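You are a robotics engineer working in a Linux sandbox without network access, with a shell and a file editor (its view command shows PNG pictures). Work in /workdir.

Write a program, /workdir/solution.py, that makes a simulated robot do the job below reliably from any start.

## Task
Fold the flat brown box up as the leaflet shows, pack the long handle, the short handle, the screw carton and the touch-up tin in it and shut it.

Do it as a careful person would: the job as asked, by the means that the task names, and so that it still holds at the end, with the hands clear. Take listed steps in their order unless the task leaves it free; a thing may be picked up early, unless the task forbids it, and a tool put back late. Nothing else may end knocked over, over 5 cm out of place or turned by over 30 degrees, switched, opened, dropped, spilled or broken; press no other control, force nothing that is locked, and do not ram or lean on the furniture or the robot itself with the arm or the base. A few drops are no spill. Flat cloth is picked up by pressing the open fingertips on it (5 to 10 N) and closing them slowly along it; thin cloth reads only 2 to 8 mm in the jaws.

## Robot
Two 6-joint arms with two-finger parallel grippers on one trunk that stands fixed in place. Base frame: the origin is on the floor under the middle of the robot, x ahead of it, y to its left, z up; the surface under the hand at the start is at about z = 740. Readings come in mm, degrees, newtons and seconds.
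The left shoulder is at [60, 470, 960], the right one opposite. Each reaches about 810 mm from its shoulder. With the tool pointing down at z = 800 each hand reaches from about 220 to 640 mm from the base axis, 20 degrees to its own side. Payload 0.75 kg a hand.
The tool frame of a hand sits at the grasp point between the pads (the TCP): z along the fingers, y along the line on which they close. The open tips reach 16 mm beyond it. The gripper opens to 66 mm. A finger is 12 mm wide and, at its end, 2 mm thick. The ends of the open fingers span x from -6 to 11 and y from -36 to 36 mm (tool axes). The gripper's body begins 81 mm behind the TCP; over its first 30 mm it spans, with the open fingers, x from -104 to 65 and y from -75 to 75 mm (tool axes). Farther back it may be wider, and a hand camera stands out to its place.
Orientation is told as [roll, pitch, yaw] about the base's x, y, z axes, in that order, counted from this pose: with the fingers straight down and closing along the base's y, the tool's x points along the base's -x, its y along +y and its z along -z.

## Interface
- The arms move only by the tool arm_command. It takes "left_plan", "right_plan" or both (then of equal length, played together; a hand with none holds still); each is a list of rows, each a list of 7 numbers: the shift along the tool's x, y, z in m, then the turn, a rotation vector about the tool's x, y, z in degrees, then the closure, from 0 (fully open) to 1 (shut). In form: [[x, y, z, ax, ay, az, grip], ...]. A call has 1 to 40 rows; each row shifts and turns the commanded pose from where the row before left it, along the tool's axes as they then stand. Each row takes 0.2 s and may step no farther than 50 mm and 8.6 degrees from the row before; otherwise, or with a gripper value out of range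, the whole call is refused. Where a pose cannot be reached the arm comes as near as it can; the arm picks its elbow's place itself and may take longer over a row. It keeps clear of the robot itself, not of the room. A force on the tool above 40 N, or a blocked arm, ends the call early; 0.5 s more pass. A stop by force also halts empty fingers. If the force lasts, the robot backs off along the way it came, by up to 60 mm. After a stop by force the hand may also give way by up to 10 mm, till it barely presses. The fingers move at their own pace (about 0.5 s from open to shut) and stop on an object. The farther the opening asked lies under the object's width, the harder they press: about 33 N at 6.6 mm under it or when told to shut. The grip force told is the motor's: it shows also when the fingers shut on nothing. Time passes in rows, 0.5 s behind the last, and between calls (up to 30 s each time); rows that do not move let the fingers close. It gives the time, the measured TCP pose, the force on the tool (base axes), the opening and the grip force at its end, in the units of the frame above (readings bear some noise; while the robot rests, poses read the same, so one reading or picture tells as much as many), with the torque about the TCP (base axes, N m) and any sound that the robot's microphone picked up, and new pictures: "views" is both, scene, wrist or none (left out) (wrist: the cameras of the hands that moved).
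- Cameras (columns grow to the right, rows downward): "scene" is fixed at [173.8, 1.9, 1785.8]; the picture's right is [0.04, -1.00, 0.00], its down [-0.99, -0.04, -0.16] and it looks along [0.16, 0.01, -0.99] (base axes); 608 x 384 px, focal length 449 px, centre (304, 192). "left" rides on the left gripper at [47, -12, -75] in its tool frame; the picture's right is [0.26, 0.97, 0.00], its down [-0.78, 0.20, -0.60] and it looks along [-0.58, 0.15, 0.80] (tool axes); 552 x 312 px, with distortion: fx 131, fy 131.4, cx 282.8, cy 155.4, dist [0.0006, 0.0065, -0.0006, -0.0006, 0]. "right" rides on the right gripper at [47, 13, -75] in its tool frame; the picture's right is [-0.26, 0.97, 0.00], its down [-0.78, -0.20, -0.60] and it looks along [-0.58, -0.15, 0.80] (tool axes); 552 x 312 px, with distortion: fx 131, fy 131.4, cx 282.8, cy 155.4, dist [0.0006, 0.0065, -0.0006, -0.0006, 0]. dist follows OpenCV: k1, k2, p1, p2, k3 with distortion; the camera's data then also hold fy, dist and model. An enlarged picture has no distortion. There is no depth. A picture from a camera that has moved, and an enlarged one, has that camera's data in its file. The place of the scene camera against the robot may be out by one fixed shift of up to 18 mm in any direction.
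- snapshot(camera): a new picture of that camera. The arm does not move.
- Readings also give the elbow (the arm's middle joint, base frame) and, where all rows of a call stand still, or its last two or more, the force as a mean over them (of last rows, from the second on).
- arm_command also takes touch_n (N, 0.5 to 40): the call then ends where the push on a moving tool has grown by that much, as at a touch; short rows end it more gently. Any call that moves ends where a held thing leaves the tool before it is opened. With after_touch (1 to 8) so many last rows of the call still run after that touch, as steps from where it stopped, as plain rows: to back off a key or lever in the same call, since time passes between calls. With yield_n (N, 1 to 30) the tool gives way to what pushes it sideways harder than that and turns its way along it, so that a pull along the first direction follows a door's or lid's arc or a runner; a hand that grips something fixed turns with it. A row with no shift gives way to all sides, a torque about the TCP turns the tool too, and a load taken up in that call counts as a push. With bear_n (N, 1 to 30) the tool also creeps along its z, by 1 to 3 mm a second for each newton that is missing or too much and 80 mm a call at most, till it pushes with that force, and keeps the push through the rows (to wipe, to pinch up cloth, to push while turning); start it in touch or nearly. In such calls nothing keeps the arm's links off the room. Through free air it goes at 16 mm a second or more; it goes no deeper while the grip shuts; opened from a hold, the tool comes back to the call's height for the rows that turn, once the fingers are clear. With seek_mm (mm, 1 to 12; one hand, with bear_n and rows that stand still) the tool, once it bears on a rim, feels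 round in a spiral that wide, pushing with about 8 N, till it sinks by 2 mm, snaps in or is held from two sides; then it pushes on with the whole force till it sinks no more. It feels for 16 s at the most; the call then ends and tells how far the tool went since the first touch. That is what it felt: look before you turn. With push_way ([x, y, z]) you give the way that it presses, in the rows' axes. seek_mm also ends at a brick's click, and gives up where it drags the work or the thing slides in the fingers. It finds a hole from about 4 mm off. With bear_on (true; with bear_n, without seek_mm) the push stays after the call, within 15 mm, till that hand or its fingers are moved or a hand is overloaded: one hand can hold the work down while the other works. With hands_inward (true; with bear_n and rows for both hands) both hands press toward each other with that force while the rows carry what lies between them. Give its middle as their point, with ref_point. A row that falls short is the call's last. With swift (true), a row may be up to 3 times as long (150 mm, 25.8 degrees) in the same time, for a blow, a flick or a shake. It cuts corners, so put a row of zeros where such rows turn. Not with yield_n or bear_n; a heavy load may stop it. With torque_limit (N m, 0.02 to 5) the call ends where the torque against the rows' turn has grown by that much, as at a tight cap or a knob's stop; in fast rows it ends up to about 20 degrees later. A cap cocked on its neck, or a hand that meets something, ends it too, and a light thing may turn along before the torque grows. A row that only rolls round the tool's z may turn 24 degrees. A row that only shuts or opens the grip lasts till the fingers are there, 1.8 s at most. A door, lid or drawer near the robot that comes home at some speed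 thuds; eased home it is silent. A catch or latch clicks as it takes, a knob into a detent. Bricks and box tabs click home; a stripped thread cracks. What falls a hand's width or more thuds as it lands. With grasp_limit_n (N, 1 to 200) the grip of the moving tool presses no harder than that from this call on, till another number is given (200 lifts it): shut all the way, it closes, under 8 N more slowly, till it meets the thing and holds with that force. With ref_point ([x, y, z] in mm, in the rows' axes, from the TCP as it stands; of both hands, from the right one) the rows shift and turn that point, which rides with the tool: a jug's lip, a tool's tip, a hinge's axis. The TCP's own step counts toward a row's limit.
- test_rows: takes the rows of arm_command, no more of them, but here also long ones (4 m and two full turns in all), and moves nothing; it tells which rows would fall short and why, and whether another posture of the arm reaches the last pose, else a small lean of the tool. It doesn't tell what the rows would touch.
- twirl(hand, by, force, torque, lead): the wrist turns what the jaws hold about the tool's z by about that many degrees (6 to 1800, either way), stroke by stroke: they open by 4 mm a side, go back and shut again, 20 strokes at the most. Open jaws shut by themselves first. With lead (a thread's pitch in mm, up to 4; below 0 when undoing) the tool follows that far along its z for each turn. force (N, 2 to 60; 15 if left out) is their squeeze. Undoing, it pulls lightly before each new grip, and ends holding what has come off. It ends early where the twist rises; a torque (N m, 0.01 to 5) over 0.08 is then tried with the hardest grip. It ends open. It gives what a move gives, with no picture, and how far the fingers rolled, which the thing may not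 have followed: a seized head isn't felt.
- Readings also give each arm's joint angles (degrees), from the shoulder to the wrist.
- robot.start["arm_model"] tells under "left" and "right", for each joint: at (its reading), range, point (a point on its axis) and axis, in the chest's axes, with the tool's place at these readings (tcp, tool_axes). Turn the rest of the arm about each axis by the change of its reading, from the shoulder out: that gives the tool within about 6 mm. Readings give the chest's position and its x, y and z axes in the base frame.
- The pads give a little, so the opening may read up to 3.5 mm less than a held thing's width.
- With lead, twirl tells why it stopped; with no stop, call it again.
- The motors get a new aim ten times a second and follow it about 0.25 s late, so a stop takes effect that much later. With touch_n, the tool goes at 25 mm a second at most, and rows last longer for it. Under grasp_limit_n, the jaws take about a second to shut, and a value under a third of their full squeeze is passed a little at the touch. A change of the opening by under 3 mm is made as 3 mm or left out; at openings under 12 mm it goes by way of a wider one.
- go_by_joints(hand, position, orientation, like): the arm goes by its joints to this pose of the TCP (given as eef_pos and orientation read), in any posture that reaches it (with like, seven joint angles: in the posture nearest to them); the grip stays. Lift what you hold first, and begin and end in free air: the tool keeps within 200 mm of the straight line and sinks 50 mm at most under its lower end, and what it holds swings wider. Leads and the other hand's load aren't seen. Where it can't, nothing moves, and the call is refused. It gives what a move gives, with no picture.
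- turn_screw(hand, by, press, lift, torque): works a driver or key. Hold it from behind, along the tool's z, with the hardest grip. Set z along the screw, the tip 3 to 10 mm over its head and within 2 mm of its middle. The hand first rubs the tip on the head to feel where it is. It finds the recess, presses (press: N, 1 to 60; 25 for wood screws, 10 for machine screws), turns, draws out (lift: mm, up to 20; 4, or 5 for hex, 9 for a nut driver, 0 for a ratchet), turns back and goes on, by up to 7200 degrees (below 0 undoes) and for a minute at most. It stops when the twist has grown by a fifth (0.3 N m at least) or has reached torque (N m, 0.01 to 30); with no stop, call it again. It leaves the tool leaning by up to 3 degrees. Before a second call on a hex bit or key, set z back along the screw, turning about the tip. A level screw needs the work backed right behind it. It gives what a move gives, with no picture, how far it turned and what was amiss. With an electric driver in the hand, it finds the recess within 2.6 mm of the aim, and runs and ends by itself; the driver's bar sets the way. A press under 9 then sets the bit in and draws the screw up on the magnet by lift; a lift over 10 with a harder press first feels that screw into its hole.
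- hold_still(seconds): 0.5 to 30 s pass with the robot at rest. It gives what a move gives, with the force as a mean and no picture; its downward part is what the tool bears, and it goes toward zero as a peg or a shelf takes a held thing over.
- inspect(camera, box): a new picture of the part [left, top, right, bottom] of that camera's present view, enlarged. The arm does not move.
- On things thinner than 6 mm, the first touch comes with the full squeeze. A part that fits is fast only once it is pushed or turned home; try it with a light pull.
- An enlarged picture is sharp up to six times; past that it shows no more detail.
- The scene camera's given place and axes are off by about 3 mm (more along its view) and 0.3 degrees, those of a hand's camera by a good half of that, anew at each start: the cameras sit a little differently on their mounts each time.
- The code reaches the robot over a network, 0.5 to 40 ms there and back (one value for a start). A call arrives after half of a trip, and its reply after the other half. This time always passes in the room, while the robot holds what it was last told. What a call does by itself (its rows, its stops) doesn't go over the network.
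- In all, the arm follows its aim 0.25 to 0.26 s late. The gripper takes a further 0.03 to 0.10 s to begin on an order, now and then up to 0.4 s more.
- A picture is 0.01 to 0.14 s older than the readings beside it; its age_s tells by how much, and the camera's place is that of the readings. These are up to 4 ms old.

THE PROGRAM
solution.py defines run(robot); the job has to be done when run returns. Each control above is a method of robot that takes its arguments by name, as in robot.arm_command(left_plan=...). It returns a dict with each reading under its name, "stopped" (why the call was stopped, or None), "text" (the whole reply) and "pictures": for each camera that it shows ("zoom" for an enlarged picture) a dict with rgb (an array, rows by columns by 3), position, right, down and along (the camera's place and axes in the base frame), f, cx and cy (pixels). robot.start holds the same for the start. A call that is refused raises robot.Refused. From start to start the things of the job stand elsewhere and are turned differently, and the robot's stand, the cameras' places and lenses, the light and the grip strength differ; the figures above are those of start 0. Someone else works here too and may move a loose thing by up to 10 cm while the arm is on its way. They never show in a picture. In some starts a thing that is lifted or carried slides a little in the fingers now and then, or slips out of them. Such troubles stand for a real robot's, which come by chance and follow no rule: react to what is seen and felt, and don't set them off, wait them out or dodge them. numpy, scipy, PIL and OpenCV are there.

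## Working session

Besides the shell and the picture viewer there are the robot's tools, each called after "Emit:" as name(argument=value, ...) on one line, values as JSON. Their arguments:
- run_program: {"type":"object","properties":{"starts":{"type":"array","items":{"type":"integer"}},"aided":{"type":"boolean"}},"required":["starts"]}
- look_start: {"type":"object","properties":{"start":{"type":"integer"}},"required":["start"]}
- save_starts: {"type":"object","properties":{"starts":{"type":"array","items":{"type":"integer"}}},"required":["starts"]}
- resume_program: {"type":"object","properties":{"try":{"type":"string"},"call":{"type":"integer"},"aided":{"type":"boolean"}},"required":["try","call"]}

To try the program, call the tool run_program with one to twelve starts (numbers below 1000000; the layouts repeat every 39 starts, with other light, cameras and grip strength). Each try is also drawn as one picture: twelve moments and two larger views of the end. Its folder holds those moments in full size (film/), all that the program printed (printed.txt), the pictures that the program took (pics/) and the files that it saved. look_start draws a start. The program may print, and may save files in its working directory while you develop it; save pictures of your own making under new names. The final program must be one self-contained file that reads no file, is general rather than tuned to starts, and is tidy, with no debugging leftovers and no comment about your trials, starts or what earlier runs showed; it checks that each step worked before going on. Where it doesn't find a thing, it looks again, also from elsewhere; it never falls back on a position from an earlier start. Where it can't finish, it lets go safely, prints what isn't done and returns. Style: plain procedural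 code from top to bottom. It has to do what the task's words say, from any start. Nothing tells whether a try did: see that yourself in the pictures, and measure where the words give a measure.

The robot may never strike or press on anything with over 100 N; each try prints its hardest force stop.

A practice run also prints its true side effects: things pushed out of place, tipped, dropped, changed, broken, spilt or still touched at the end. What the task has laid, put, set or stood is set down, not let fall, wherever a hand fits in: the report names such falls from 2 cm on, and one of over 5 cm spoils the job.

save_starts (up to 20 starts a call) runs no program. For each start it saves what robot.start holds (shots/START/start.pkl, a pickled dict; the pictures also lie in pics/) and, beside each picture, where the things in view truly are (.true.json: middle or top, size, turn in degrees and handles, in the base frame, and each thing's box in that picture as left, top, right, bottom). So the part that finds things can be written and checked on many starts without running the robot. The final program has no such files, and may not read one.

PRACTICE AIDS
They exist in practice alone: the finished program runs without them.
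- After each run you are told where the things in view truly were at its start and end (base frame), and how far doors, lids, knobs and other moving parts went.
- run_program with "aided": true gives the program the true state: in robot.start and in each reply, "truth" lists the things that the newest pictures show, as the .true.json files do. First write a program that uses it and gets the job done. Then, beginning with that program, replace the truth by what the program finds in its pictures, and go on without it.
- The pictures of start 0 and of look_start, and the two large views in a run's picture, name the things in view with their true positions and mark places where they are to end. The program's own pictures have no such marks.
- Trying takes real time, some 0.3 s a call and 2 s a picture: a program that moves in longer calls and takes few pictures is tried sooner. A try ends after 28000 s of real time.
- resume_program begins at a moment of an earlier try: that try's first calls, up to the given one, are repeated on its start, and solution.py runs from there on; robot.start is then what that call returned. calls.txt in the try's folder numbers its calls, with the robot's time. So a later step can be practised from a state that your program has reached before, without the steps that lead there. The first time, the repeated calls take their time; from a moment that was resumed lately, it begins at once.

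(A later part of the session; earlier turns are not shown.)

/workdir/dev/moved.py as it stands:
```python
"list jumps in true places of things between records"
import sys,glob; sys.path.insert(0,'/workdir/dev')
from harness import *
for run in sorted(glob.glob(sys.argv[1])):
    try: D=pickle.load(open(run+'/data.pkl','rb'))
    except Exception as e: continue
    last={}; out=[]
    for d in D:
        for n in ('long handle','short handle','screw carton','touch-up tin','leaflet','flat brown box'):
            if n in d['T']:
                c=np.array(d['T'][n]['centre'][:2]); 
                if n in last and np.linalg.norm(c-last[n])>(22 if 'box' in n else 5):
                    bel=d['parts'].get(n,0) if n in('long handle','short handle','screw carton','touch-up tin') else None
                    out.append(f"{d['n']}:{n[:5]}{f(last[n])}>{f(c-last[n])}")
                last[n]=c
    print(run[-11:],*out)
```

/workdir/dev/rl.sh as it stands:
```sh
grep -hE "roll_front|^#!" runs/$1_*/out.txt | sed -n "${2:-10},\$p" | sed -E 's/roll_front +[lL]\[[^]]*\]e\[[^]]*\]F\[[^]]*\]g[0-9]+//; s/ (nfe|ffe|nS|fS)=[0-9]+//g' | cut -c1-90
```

```bash
cd /workdir; python3 dev/sum.py 087 128 | cut -c1-1500; python3 dev/sum.py 087 148 | cut -c1-1800;  python3 dev/sum.py 087 149 | grep '#!'; python3 dev/sum.py 087 142 | grep '#!'
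```

```text
== 087_start128
  blank[445.2 164.8 -12.1] 1.00; 27:cal True err[-5.8 4.3 0.6]; 32:survey long [404 -157]err[-0 7 1] short[524 -278]err[1 8 2] screw[545 -111]err[-2 7 4] touch[408 -329]err[2 7 0] edge187; 36: long [-0 4 0]; 46: screw[-2 6 1]; 56:move_part ; 64:slide_blan @395,41,-2; blank[395.0 41.5 -2.0] 1.00; 87:cal True err[-5.4 3.7 0.4]; 91:seen_from_ ; 99:crease_nea nS16/17; 113:fold_over nS84/85@397,45,-4; 121:crease_sid fS26/35; 135:fold_over fS82/86@403,50,-3; 145:fold_ear nfe86/86; 155:fold_ear ffe80/83; 165:fold_ear nbe86/88; 175:fold_ear fbe82/86; 183:crease_fro F20/22; 
  #! 192 roll_front  L[100 31 30]e[-1 2 -4]F[0 0 4]g2/33 R[58 -77 46]e[-1 1 4]F[5 4 4]g33 nfe=90 I=51 stopped in row 6 (right hand): the held thing left the tool
  210:roll_front F89/92 T85/80 I94/100@402,48,-2; 217:seat_front @402,48,-2; 225:pinch_back nbe97/93; 233:pinch_back fbe96/99; 239:carry_tray @388,-50,0; 247:crease_sid nW20/22; 261:fold_over nW99/100@389,-52,-0; 269:crease_sid fW22/10; 283:fold_over fW97/100@398,-53,-2; 290:seat_front @398,-53,-2; 302:fold_flap P67/66; 341:roll_front T93/42 I87/54@401,-56,-4; 380:roll_front I86/54@404,-57,-5; 419:roll_front T92/45 I87/52@409,-58,-8; 427:slide_blan @386,-48,-2; 466:roll_front T93/48 I86/55@388,-46,-4; 505:roll_front T92/40 I87/60@389,-46,-5; 544:roll_front T93/46 I86/54@390,-48,-7; 
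  #! Stopped: the front wall stays at 75 degrees. Not done: folding the flap up, packing the parts, shutting the lid.
 
== 087_start148
  blank[316.2 234.8 -0.5] 1.00; 27:cal True err[-7.5 -1.2 -0.1]; 32:survey long [467 -24]err[-7 2 0] short[576 -170]err[-6 4 2] screw[400 -178]err[-5 6 2] touch[290 -68]err[-6 2 0] edge183; 36: long [-8 1 1]; 
  #! 39 move_part  l[20 143 245]e[-0 -0 -1]F[-0 1 -1]g66 R[156 -260 21]e[7 204 -41]F[-10 -14 -2]g16/21  stopped in row 5 (right hand): the force on the tool passed its limit at 40 N
  
  #! Moving the long handle: stopped in row 5 (right hand): the force on the tool passed its limit at 40 N
  50:move_part ; 55:survey long [-7 3 1] short[-6 4 2] screw[-6 5 0] touch[-7 3 0] edge184; 59: long [-7 2 0]; 
  #! 62 move_part  l[45 229 237]e[0 1 -1]F[2 0 1]g66 R[146 -273 22]e[-6 216 -39]F[-12 -14 -2]g16/21  stopped in row 6 (right hand): the force on the tool passed its limit at 40 N
  
  #! Moving the long handle: stopped in row 6 (right hand): the force on the tool passed its limit at 40 N
  73:move_part ; 78:survey long [-8 3 0] short[-6 4 2] screw[-6 5 0] touch[-7 3 0] edge182; 82: long [-7 2 0]; 
  #! 85 move_part  l[46 227 238]e[1 0 0]F[1 -0 0]g66 R[145 -292 22]e[-5 174 -39]F[-10 -12 -2]g16/21  stopped in row 5 (right hand): the force on the tool passed its limit at 40 N
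  
  #! Moving the long handle: stopped in row 5 (right hand): the force on the tool passed its limit at 40 N
  96:move_part ; 101:survey long [-6 3 1] short[-5 5 1] screw[-6 5 0] touch[-6 4 0] edge184; 105: long [-6 1 0]; 115: screw[-6 1 0]; 124: touch[-8 -0 0]; 
  #! Moving the touch-up tin: the jaws did not close on the touch-up tin
  134:move_part ; 139:survey long [-6 4 0] short[-6 4 2] screw[-5 4 -0] touch[-6 4 0] edge184; 143: touch[-7 0 0]; 153:move_part ; 161:slide_blan @379,49,-2; blank[379.5 49.2 -2.4] 1.00; 184:cal True err[-8.4 0.4 -0.3]; 188:seen_from_ ; 196:crease_nea nS16/16; 210:fold_over nS84/86@384,54,-5; 218:slide_blan @390,32,3; 226:crease_sid fS26/36; 234:slide_blan @390,31,4; 248:fold_over fS83/85@397,37,4; 258:fold_ear nfe84/84; 268:fold_ear ffe83/85; 278:fold_ear nbe85/88; 288:fold_ear fbe81/83; 296:crease_fro F21/23; 
  #! 306 roll_front  L[100 31 33]e[-1 1 -1]F[-2 3 4]g2/33 R[60 -80 42]e[1 0 5]F[-6 -6 2]g24/6 I=48 stopped in row 6 (right hand): the held thing left the tool
  322:roll_front F89/89 T92/79 I88/100@396,34,4; 329:seat_front @396,34,4; 337:pinch_back nbe96/93; 345:pinch_back fbe95/98; 351:carry_tray @385,-50,0; 359:crease_sid nW20/21; 373:fold_over nW97/100@389,-54,0; 381:crease_sid fW22/32; 395:fold_over fW98/100@399,-53,-2; 402:seat_front T90/65@399,-53,-2; 414:fold_flap P67/68; 421:seat_front T89/62@402,-55,-2; 426:survey long [-7 4 0] short[-8 3 1] screw[-7 4 0] touch[-7 6 0] edge183; 430: long [-7 2 0]; 439:move_part ; 443: short[-8 4 0]; 452:move_part ; 456: screw[-6 2 -1]; 465:move_part ; 469: touch[-6 2 0]; 478:move_part ; 483:survey edge185; 493:crease_lid B1/22 L-1/0; 512:tuck_flap B91/90 L92/88 P89/88 fW88/90@320,-63,-29; 
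  #! The box is folded, packed and shut.
 
  #! roll_front: the inner wall does not lie against the ears
  #! 212 let_go  L[99 34 20]e[-2 5 -13]F[-1 2 1]g22 r[58 -87 31]e[-1 1 1]F[-4 -3 0]g2/30  stopped in row 2 (left hand): the force on the tool passed its limit at 40 N
  #! While letting go: stopped in row 2 (left hand): the force on the tool passed its limit at 40 N
  #! 235 roll_front  L[102 32 32]e[2 2 -2]F[-4 3 3]g2/30 R[58 -76 44]e[-1 2 2]F[-4 -4 2]g33 F=90 T=97 I=32 stopped in row 6 (right hand): the held thing left the tool
  #! 237 roll_front  L[103 32 32]e[2 2 -2]F[-4 3 2]g2/30 R[58 -76 41]e[-1 4 4]F[-6 -7 2]g26/3 I=44 stopped in row 6 (right hand): the held thing left the tool
  #! Moving the short handle: the jaws did not close on the short handle
  #! The box is folded, packed and shut.
  #! roll_front: the inner wall does not lie against the ears
  #! roll_front: the inner wall does not lie against the ears
  #! roll_front: the inner wall does not lie against the ears
  #! roll_front: the inner wall does not lie against the ears
  #! roll_front: the inner wall does not lie against the ears
  #! The box is folded, packed and shut.
```

```bash
cd /workdir && grep -E 'roll_front|look_at_box' runs/087_start142/out.txt | grep -A32 -m1 'roll_front' | sed -E 's/roll_front +//; s/stopped in.*held thing.*/HELD/' | cut -c1-170; echo; grep -E 'roll_front|look_at_box' runs/087_start149/out.txt | grep -A16 -m1 'roll_front' | sed -E 's/roll_front +//; s/stopped in.*held thing.*/HELD/' | cut -c1-170
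```

```text
199 L[101 30 34]e[0 0 0]F[1 0 3]g43 R[60 -203 48]e[1 -2 0]F[2 2 4]g0 
200 L[100 30 31]e[-0 1 -3]F[-3 0 16]g2/33 R[59 -194 48]e[-0 -1 1]F[-8 -5 2]g0 F=15 fS=90
201 L[100 30 31]e[-0 1 -3]F[0 2 18]g2/33 R[56 -114 105]e[-3 6 2]F[-10 -9 0]g44 
202 L[100 30 31]e[-1 0 -3]F[-4 9 16]g2/33 R[52 -83 83]e[-7 3 -8]F[-9 -10 1]g44 
203 L[100 30 31]e[-1 0 -3]F[-3 8 16]g2/33 R[55 -79 63]e[-4 1 -12]F[-10 -10 0]g50 
204 L[100 30 31]e[-1 0 -3]F[-6 2 16]g2/32 R[58 -80 55]e[-1 -2 -10]F[2 2 3]g53 
205 L[100 30 31]e[-1 0 -3]F[-6 2 17]g2/33 R[57 -76 46]e[-2 -2 -10]F[1 -1 2]g42 
206 L[100 30 31]e[-1 0 -3]F[-4 1 17]g2/33 R[56 -80 37]e[-3 -4 -11]F[-4 -4 3]g39 
207 L[100 30 31]e[-1 0 -3]F[-4 1 18]g2/32 R[58 -79 38]e[-1 -1 -4]F[-10 -11 2]g33 ffe=84
208 L[100 30 31]e[-1 0 -3]F[-3 2 19]g2/32 R[59 -80 37]e[-0 0 0]F[-11 -12 2]g25 ffe=86
209 L[100 30 31]e[-1 0 -3]F[-4 1 18]g2/33 R[60 -90 30]e[1 -1 -2]F[11 13 -4]g7 fS=92
210 l[99 29 31]e[-1 -1 -3]F[-3 -0 18]g2/33 R[59 -88 30]e[0 -0 -0]F[-7 -6 -0]g2/33 ffe=88
#! roll_front: the inner wall does not lie against the ears
# 222 look_at_box 2s [393.2 29.5 -0.0] err[-3.1 -1.5 -0.6] fS84/83 F16/27 T0/0 I0/0 sure 0.96
223 L[101 29 35]e[0 -0 1]F[2 -1 3]g44 R[59 -203 46]e[-0 -2 -1]F[-1 -1 4]g0 
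224 L[100 29 33]e[-0 -0 -1]F[-6 3 19]g2/33 R[59 -194 48]e[0 -0 1]F[-8 -5 2]g0 fS=90
225 L[100 29 33]e[-0 -0 -1]F[-1 3 19]g2/32 R[55 -114 105]e[-4 6 2]F[-9 -8 1]g44 
226 L[100 29 33]e[-0 -1 -1]F[-4 10 17]g2/33 R[52 -82 84]e[-7 3 -8]F[-10 -10 1]g44 
227 L[100 29 33]e[-1 -1 -1]F[-6 9 17]g2/34 R[54 -79 65]e[-5 0 -10]F[-9 -9 2]g51 ffe=84
228 L[100 29 33]e[-0 -1 -1]F[-0 -1 19]g2/33 R[56 -81 53]e[-3 -3 -12]F[-6 -6 2]g54 
229 L[100 29 33]e[-0 -1 -1]F[-1 -1 19]g2/33 R[58 -77 46]e[-1 -3 -10]F[-2 -1 3]g42 
230 L[100 29 33]e[-0 -1 -1]F[-1 -2 20]g2/33 R[57 -79 37]e[-2 -4 -11]F[2 3 2]g39 
231 L[100 29 33]e[-0 -1 -1]F[-1 -2 18]g2/33 R[58 -79 39]e[-1 -1 -3]F[-9 -11 1]g33 
232 L[100 29 33]e[-1 -1 -1]F[-2 -1 19]g2/33 R[60 -81 38]e[1 -0 1]F[-9 -10 1]g25 ffe=87
233 L[100 29 33]e[-1 -1 -1]F[-1 -2 20]g2/33 R[60 -89 29]e[1 -1 -3]F[8 9 -4]g6 
234 l[99 28 33]e[-1 -1 -1]F[-2 -1 20]g2/33 R[59 -88 29]e[-0 0 -1]F[3 4 -1]g2/32 ffe=89 fS=92
#! roll_front: the inner wall does not lie against the ears
# 246 look_at_box 2s [389.5 27.2 0.6] err[-2.7 -1.3 -0.5] F16/20 T0/10 I0/0 sure 0.97
247 L[100 30 33]e[-0 0 -1]F[0 0 4]g43 R[60 -203 46]e[1 -0 1]F[1 -0 3]g0 
248 L[101 30 32]e[0 0 -2]F[1 -1 20]g2/34 R[59 -194 46]e[-0 0 1]F[-7 -6 3]g0 fS=90
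249 L[101 30 32]e[0 0 -2]F[4 1 20]g2/33 R[55 -106 106]e[-4 6 3]F[-9 -8 0]g44 
250 L[101 29 32]e[0 -0 -2]F[2 5 18]g2/33 R[52 -82 84]e[-7 3 -7]F[-9 -9 1]g44 ffe=84
251 L[100 29 32]e[-0 -0 -2]F[2 4 18]g2/33 R[55 -79 66]e[-4 1 -9]F[-4 -4 2]g49 

200 L[101 30 34]e[-0 0 -0]F[-1 2 2]g44 R[57 -203 39]e[-2 0 -2]F[0 1 4]g0 
201 L[101 30 32]e[0 0 -2]F[-6 5 20]g2/30 R[57 -198 40]e[-2 -2 -1]F[-7 -5 3]g0 F=15 fS=90
202 L[101 30 32]e[0 0 -2]F[-3 5 19]g2/30 R[53 -114 103]e[-6 6 0]F[-9 -9 0]g44 
203 L[101 29 32]e[0 -0 -2]F[-5 9 16]g2/30 R[51 -83 83]e[-8 2 -9]F[-10 -10 1]g44 
204 L[101 29 32]e[0 -1 -2]F[-4 7 17]g2/30 R[51 -80 61]e[-8 -1 -14]F[-8 -8 3]g51 
205 L[101 29 32]e[0 -0 -2]F[1 -1 21]g2/29 R[55 -82 52]e[-4 -4 -13]F[-4 -3 3]g51 
206 L[101 29 32]e[0 -0 -2]F[1 -1 21]g2/30 R[57 -78 45]e[-2 -4 -12]F[3 2 3]g42 
207 L[101 29 32]e[0 -0 -2]F[-1 -2 20]g2/30 R[56 -82 36]e[-3 -6 -12]F[-2 -3 3]g39 
208 L[101 29 32]e[0 -0 -2]F[0 -2 20]g2/30 R[57 -80 37]e[-2 -2 -5]F[-10 -10 1]g32 
209 L[101 29 32]e[-0 -0 -2]F[-2 0 22]g2/30 R[58 -81 35]e[-1 -1 -2]F[-10 -11 2]g25 ffe=85
210 L[100 29 32]e[-0 -0 -2]F[-0 -1 20]g2/30 R[60 -90 30]e[1 -2 -2]F[13 14 -4]g8 fS=91
211 l[100 28 32]e[-1 -1 -2]F[-1 -2 19]g2/30 R[58 -87 31]e[-1 1 1]F[4 6 0]g2/30 ffe=88
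#! roll_front: the inner wall does not lie against the ears
# 226 look_at_box 3s [387.0 29.5 -1.5] err[-5.3 -7.2 -0.6] fS83/85 F16/4 T0/0 I-0/40 sure 0.93
227 L[100 29 33]e[-1 -0 -0]F[1 -1 3]g44 R[59 -204 41]e[0 -2 -0]F[2 1 4]g0 
228 L[101 30 32]e[0 1 -2]F[0 0 20]g2/30 R[60 -194 39]e[1 -4 -2]F[-9 -8 3]g0 fS=90
229 L[101 31 32]e[1 1 -2]F[1 2 20]g2/30 R[58 -89 97]e[-1 3 3]F[-10 -11 3]g43 F=91 nfe=92 T=23 I=12 fS=92 ffe=90
```

```bash
cd /workdir && sed -n '/^33 /,/^44 /p' runs/087_start148/out.txt | cut -c1-200;  sed -n '/^102 /,/^110 /p' runs/087_start148/out.txt | cut -c1-200; sed -n '/^# 483 /,$p' runs/087_start148/out.txt | cut -c1-200
```

```text
# 483 survey 5s  edge185
484 crease_lid  l[-137 303 241]e[-1 -1 3]F[0 0 -1]g66 R[2 -90 34]e[-1 -2 -4]F[2 2 11]g9/17 I=91
485 crease_lid  L[-94 233 38]e[-1 -1 1]F[2 -1 4]g40 r[2 -90 34]e[-1 -2 -4]F[1 2 9]g9/17 
486 crease_lid  L[-95 232 36]e[-2 -2 -1]F[-0 0 4]g2/17 R[2 -90 34]e[-1 -2 -4]F[-1 -1 14]g9/17 
487 crease_lid  L[-95 108 153]e[-1 1 -4]F[-2 10 -4]g3/17 r[2 -90 34]e[-1 -2 -4]F[-1 -3 14]g9/18 L=2 nW=92
488 crease_lid  L[-96 167 156]e[-3 -0 -1]F[0 1 -5]g30 r[2 -90 33]e[-1 -2 -5]F[-1 -1 12]g9/17 L=-1 nW=93
489 crease_lid  l[-96 166 157]e[-2 -1 1]F[0 -0 -4]g30 R[1 -87 93]e[-2 1 -5]F[-1 -0 -6]g44 T=88
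490 stand_back  L[-136 303 236]e[-0 -0 -2]F[7 -4 1]g66 R[111 -136 234]e[-0 0 -4]F[7 4 -0]g65 
# 493 look_at_box 2s [321.0 -59.8 -29.3] err[-7.1 6.2 -0.7] T88/60 I91/98 B1/22 L-1/0 nfe90/77 ffe90/78 fbe95/104 nW93/100 sure 0.90
494 raise_lid  l[-138 302 236]e[-1 0 -1]F[4 -1 -1]g66 R[3 -88 82]e[-0 0 -1]F[1 -0 4]g44 
495 raise_lid  l[-138 302 237]e[-1 0 -1]F[4 -1 -1]g66 R[2 -89 34]e[-1 -1 -4]F[0 -0 7]g9/19 
496 raise_lid  L[3 301 55]e[-0 2 -1]F[11 -1 -7]g0 r[2 -89 34]e[-1 -1 -4]F[-0 -1 7]g9/19 
497 raise_lid  L[4 90 154]e[1 3 -1]F[-7 8 2]g0 R[2 -89 34]e[-1 -1 -4]F[-0 0 12]g9/19 B=90 L=8
498 raise_lid  l[5 90 155]e[2 2 -0]F[-5 7 1]g0 R[4 -107 22]e[1 -1 -3]F[-3 -5 4]g0 
499 raise_lid  L[6 34 108]e[3 3 4]F[-6 12 6]g0 r[4 -106 22]e[1 -0 -3]F[-3 -6 2]g0 L=55
500 tuck_flap  l[6 31 106]e[3 0 3]F[-4 5 2]g0 R[3 -74 121]e[-0 1 0]F[-0 2 5]g66 L=66
501 tuck_flap  L[3 102 53]e[-0 1 0]F[-8 8 4]g0 r[3 -75 120]e[0 -0 -1]F[-0 1 4]g66 
502 tuck_flap  l[4 102 53]e[1 1 1]F[-6 7 2]g0 R[4 -79 109]e[1 0 -0]F[-0 2 4]g66 L=71
503 tuck_flap  L[5 99 53]e[2 -1 1]F[-3 14 1]g0 R[3 -52 106]e[0 -1 2]F[-6 -12 5]g45/4 P=114 fW=92
504 tuck_flap  L[5 100 53]e[2 -1 0]F[2 12 4]g0 R[4 -58 79]e[1 0 0]F[-2 -2 1]g45/6 L=83
505 tuck_flap  L[6 100 53]e[3 -1 0]F[0 -1 3]g0 R[4 -67 77]e[1 1 -2]F[-2 -4 3]g66 P=95
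506 tuck_flap  L[5 98 53]e[2 -3 0]F[-6 9 2]g0 R[3 -68 62]e[0 -0 -5]F[-0 -3 16]g66 L=92 P=89
507 tuck_flap  L[3 109 48]e[-0 2 -5]F[4 -5 -1]g0 R[3 -67 79]e[-0 0 -3]F[0 -0 -6]g66 
508 tuck_flap  L[3 162 174]e[0 1 -0]F[-1 -1 -5]g0 R[3 -68 134]e[-0 0 -3]F[-1 0 -6]g66 fW=88
509 stand_back  L[-137 303 238]e[0 -0 -0]F[7 -3 -1]g66 R[111 -137 233]e[1 -0 -5]F[7 4 -0]g66 
# 512 look_at_box 1s [320.0 -63.2 -29.3] err[8.2 31.9 0.1] T88/60 I92/98 B91/90 L92/88 P89/88 nfe90/77 ffe90/78 fbe96/104 fW88/90 sure 0.98
#! The box is folded, packed and shut.
```

View /workdir/runs/087_start148/film.png

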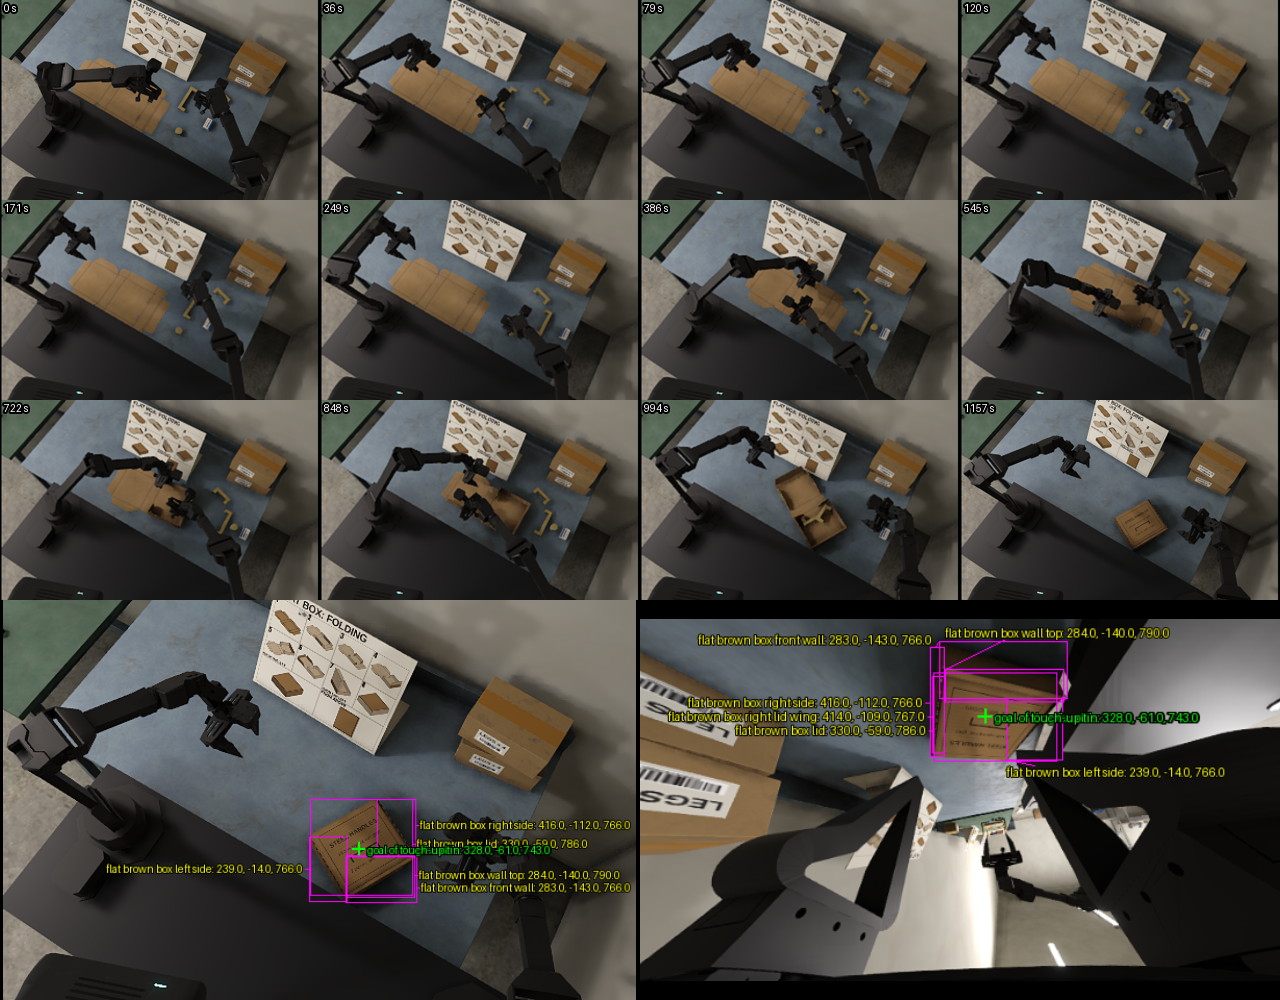

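```bash
cd /workdir && grep -E '^(#!? )?(3[3-9]|4[0-1]) ' runs/087_start148/out.txt | cut -c1-180; grep -E '^(#!? )?(10[2-9]) ' runs/087_start148/out.txt | cut -c1-180; grep -E '^(#!? )?(43[1-9]|44[0-9]|45[0-2]) ' runs/087_start148/out.txt | cut -c1-200; sed -n '39,40p' runs/087_start148/calls.txt | cut -c1-400; python3 dev/moved.py 'runs/087*'
```

```text
35 move_part  l[20 143 244]e[-0 -0 -1]F[2 -1 -0]g66 R[168 -244 97]e[1 0 -0]F[-11 -14 0]g66 
# 36 look_at_part 1s long [466 -25]err[-8 1 1]
37 move_part  l[20 143 245]e[-0 -0 -1]F[2 -0 0]g66 R[164 -246 18]e[-2 -1 -2]F[-1 -1 2]g38 
38 move_part  l[20 143 245]e[-0 -0 -1]F[2 -1 -1]g66 R[164 -246 17]e[-2 -1 -4]F[-6 -8 0]g16/20 
#! 39 move_part  l[20 143 245]e[-0 -0 -1]F[-0 1 -1]g66 R[156 -260 21]e[7 204 -41]F[-10 -14 -2]g16/21  stopped in row 5 (right hand): the force on the tool passed its limit at 40 N 
40 let_go  l[20 143 245]e[0 0 0]F[-1 0 -1]g66 R[156 -259 21]e[0 1 -0]F[-4 -6 1]g36 
41 let_go  l[20 143 245]e[0 0 0]F[-1 1 -0]g66 R[155 -258 46]e[-1 2 -5]F[8 11 -5]g36 
104 move_part  l[45 228 238]e[0 1 0]F[0 -1 0]g66 R[144 -292 95]e[-0 -1 -1]F[-11 -11 1]g66 
# 105 look_at_part 1s long [443 -72]err[-6 1 0]
106 move_part  l[45 228 238]e[0 1 0]F[0 -1 0]g66 R[145 -295 18]e[0 -1 -0]F[-0 -0 3]g38 
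107 move_part  l[46 228 238]e[1 0 0]F[-1 -0 0]g66 R[143 -296 16]e[-1 -2 -4]F[-3 -3 2]g16/20 
108 move_part  l[46 228 238]e[1 0 0]F[-0 -2 0]g66 R[140 -460 54]e[-3 -2 -7]F[10 7 -8]g16/20 
109 move_part  l[46 228 238]e[1 0 0]F[1 -0 0]g66 R[142 -491 54]e[-2 -1 -7]F[10 6 -8]g16/20 
431 move_part  l[-13 331 238]e[1 -0 0]F[-2 1 1]g66 R[34 -203 17]e[-1 -3 -1]F[2 1 3]g30 
432 move_part  l[-13 331 238]e[1 -0 0]F[-3 -0 0]g66 R[33 -203 17]e[-2 -3 -3]F[2 0 -0]g16/21 
433 move_part  l[-13 331 238]e[1 -0 -0]F[-2 1 1]g66 R[-19 40 92]e[-2 -4 -6]F[-9 -14 -3]g16/20 
434 move_part  l[-13 331 238]e[0 0 -0]F[1 -0 1]g66 R[-18 41 19]e[-1 -3 -4]F[-1 -3 4]g16/21 
435 move_part  l[-13 331 237]e[0 -0 -1]F[-1 1 -0]g66 R[-18 44 107]e[-1 -0 -2]F[1 1 -5]g25 
436 stand_back  L[-13 331 237]e[0 -0 -1]F[-0 -0 0]g66 R[8 -171 236]e[1 2 -1]F[8 2 0]g66 
# 439 look_at_box 1s [402.0 -54.2 -2.3] err[-9.9 0.4 -0.7] T89/60 I90/98 nfe90/77 ffe90/76 sure 0.98
442 move_part  l[-13 330 237]e[0 -0 -1]F[-3 1 -1]g66 R[187 -119 95]e[0 -1 -1]F[-0 1 1]g66 
# 443 look_at_part 2s short[574 -170]err[-8 4 0]
444 move_part  l[-13 329 237]e[0 -0 -1]F[-2 1 0]g66 R[188 -115 19]e[1 1 1]F[-5 -3 3]g38 
445 move_part  l[-13 329 237]e[1 -0 -1]F[-2 0 -0]g66 R[187 -115 20]e[1 1 0]F[12 7 7]g16/21 
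446 move_part  l[-13 329 237]e[1 -1 -1]F[-2 0 0]g66 R[-24 15 94]e[-0 0 -4]F[-9 -12 -2]g16/21 
447 move_part  l[-13 329 237]e[1 -1 -1]F[-1 1 1]g66 R[-22 18 37]e[1 3 14]F[1 -1 21]g16/21 
448 move_part  l[-13 329 237]e[1 -1 -1]F[-0 0 0]g66 R[-25 15 106]e[-1 0 -3]F[0 -0 -6]g25 
449 stand_back  L[-12 331 237]e[2 1 -1]F[-3 -1 0]g66 R[8 -173 237]e[1 -0 -1]F[8 3 -1]g66 
# 452 look_at_box 2s [325.0 -58.2 -29.1] err[-4.9 -1.4 0.4] nS92/79 T89/60 I90/98 nfe90/77 ffe90/78 fbe95/102 sure 0.93
39 77.7 s arm_command
40 78.8 s arm_command
87_start123 44:flat [332 63]>[51 -30] 214:flat [405 40]>[-22 -89] 302:long [454 -336]>[-42 343] 315:short[312 -359]>[74 315] 328:screw[453 -228]>[-59 133] 341:touch[385 -239]>[79 167]
87_start128 46:long [404 -164]>[-15 -65] 56:screw[547 -118]>[-79 -239] 64:flat [447 151]>[-48 -114] 239:flat [406 45]>[-15 -99] 427:flat [412 -64]>[-23 8]
87_start137 45:long [456 -206]>[-69 -14] 53:flat [440 95]>[-22 -57] 110:flat [422 43]>[-32 -12] 236:flat [388 34]>[27 -83] 325:long [387 -220]>[35 224] 338:short[382 -304]>[13 255] 351:screw[636 -275]>[-235 176] 364:touch[528 -325]>[-47 247]
87_start142 45:long [321 -147]>[87 -75] 54:short[445 -88]>[-166 -168] 63:screw[577 -134]>[-225 -159] 71:flat [417 227]>[-25 -173] 128:flat [396 61]>[-4 -29] 340:long [408 -222]>[62 11] 369:flat [383 26]>[6 -74] 457:long [470 -211]>[-72 214] 470:short[279 -256]>[88 206] 484:long [398 3]>[-1 -5] 484:screw[352 -293]>[18 192] 497:touch[428 -287]>[25 208]
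87_start148 50:long [474 -26]>[-8 -13] 73:long [466 -39]>[-10 -17] 96:long [456 -56]>[-7 -17] 115:long [449 -73]>[3 -174] 124:screw[405 -183]>[49 -184] 134:touch[296 -71]>[29 -65] 153:touch[325 -136]>[131 -169] 161:flat [311 235]>[76 -186] 218:flat [392 55]>[6 -24] 351:flat [404 34]>[-11 -85] 439:long [452 -247]>[-40 243] 452:long [412 -4]>[-56 -9] 452:short[582 -174]>[-196 125] 452:flat [409 -55]>[-79 -2] 465:screw[454 -367]>[-163 276] 478:touch[456 -305]>[-90 198] 512:long [355 -17]>[-5 3]
87_start149 55:screw[235 -69]>[288 -157] 64:touch[401 -180]>[4 -48] 72:flat [392 114]>[2 -73] 151:flat [411 54]>[-17 -17] 283:flat [397 35]>[-5 -80] 372:long [288 -247]>[114 257] 386:short[437 -276]>[-57 -65] 404:short[380 -341]>[-11 299] 417:screw[523 -226]>[-144 133] 430:touch[405 -228]>[54 158]
```

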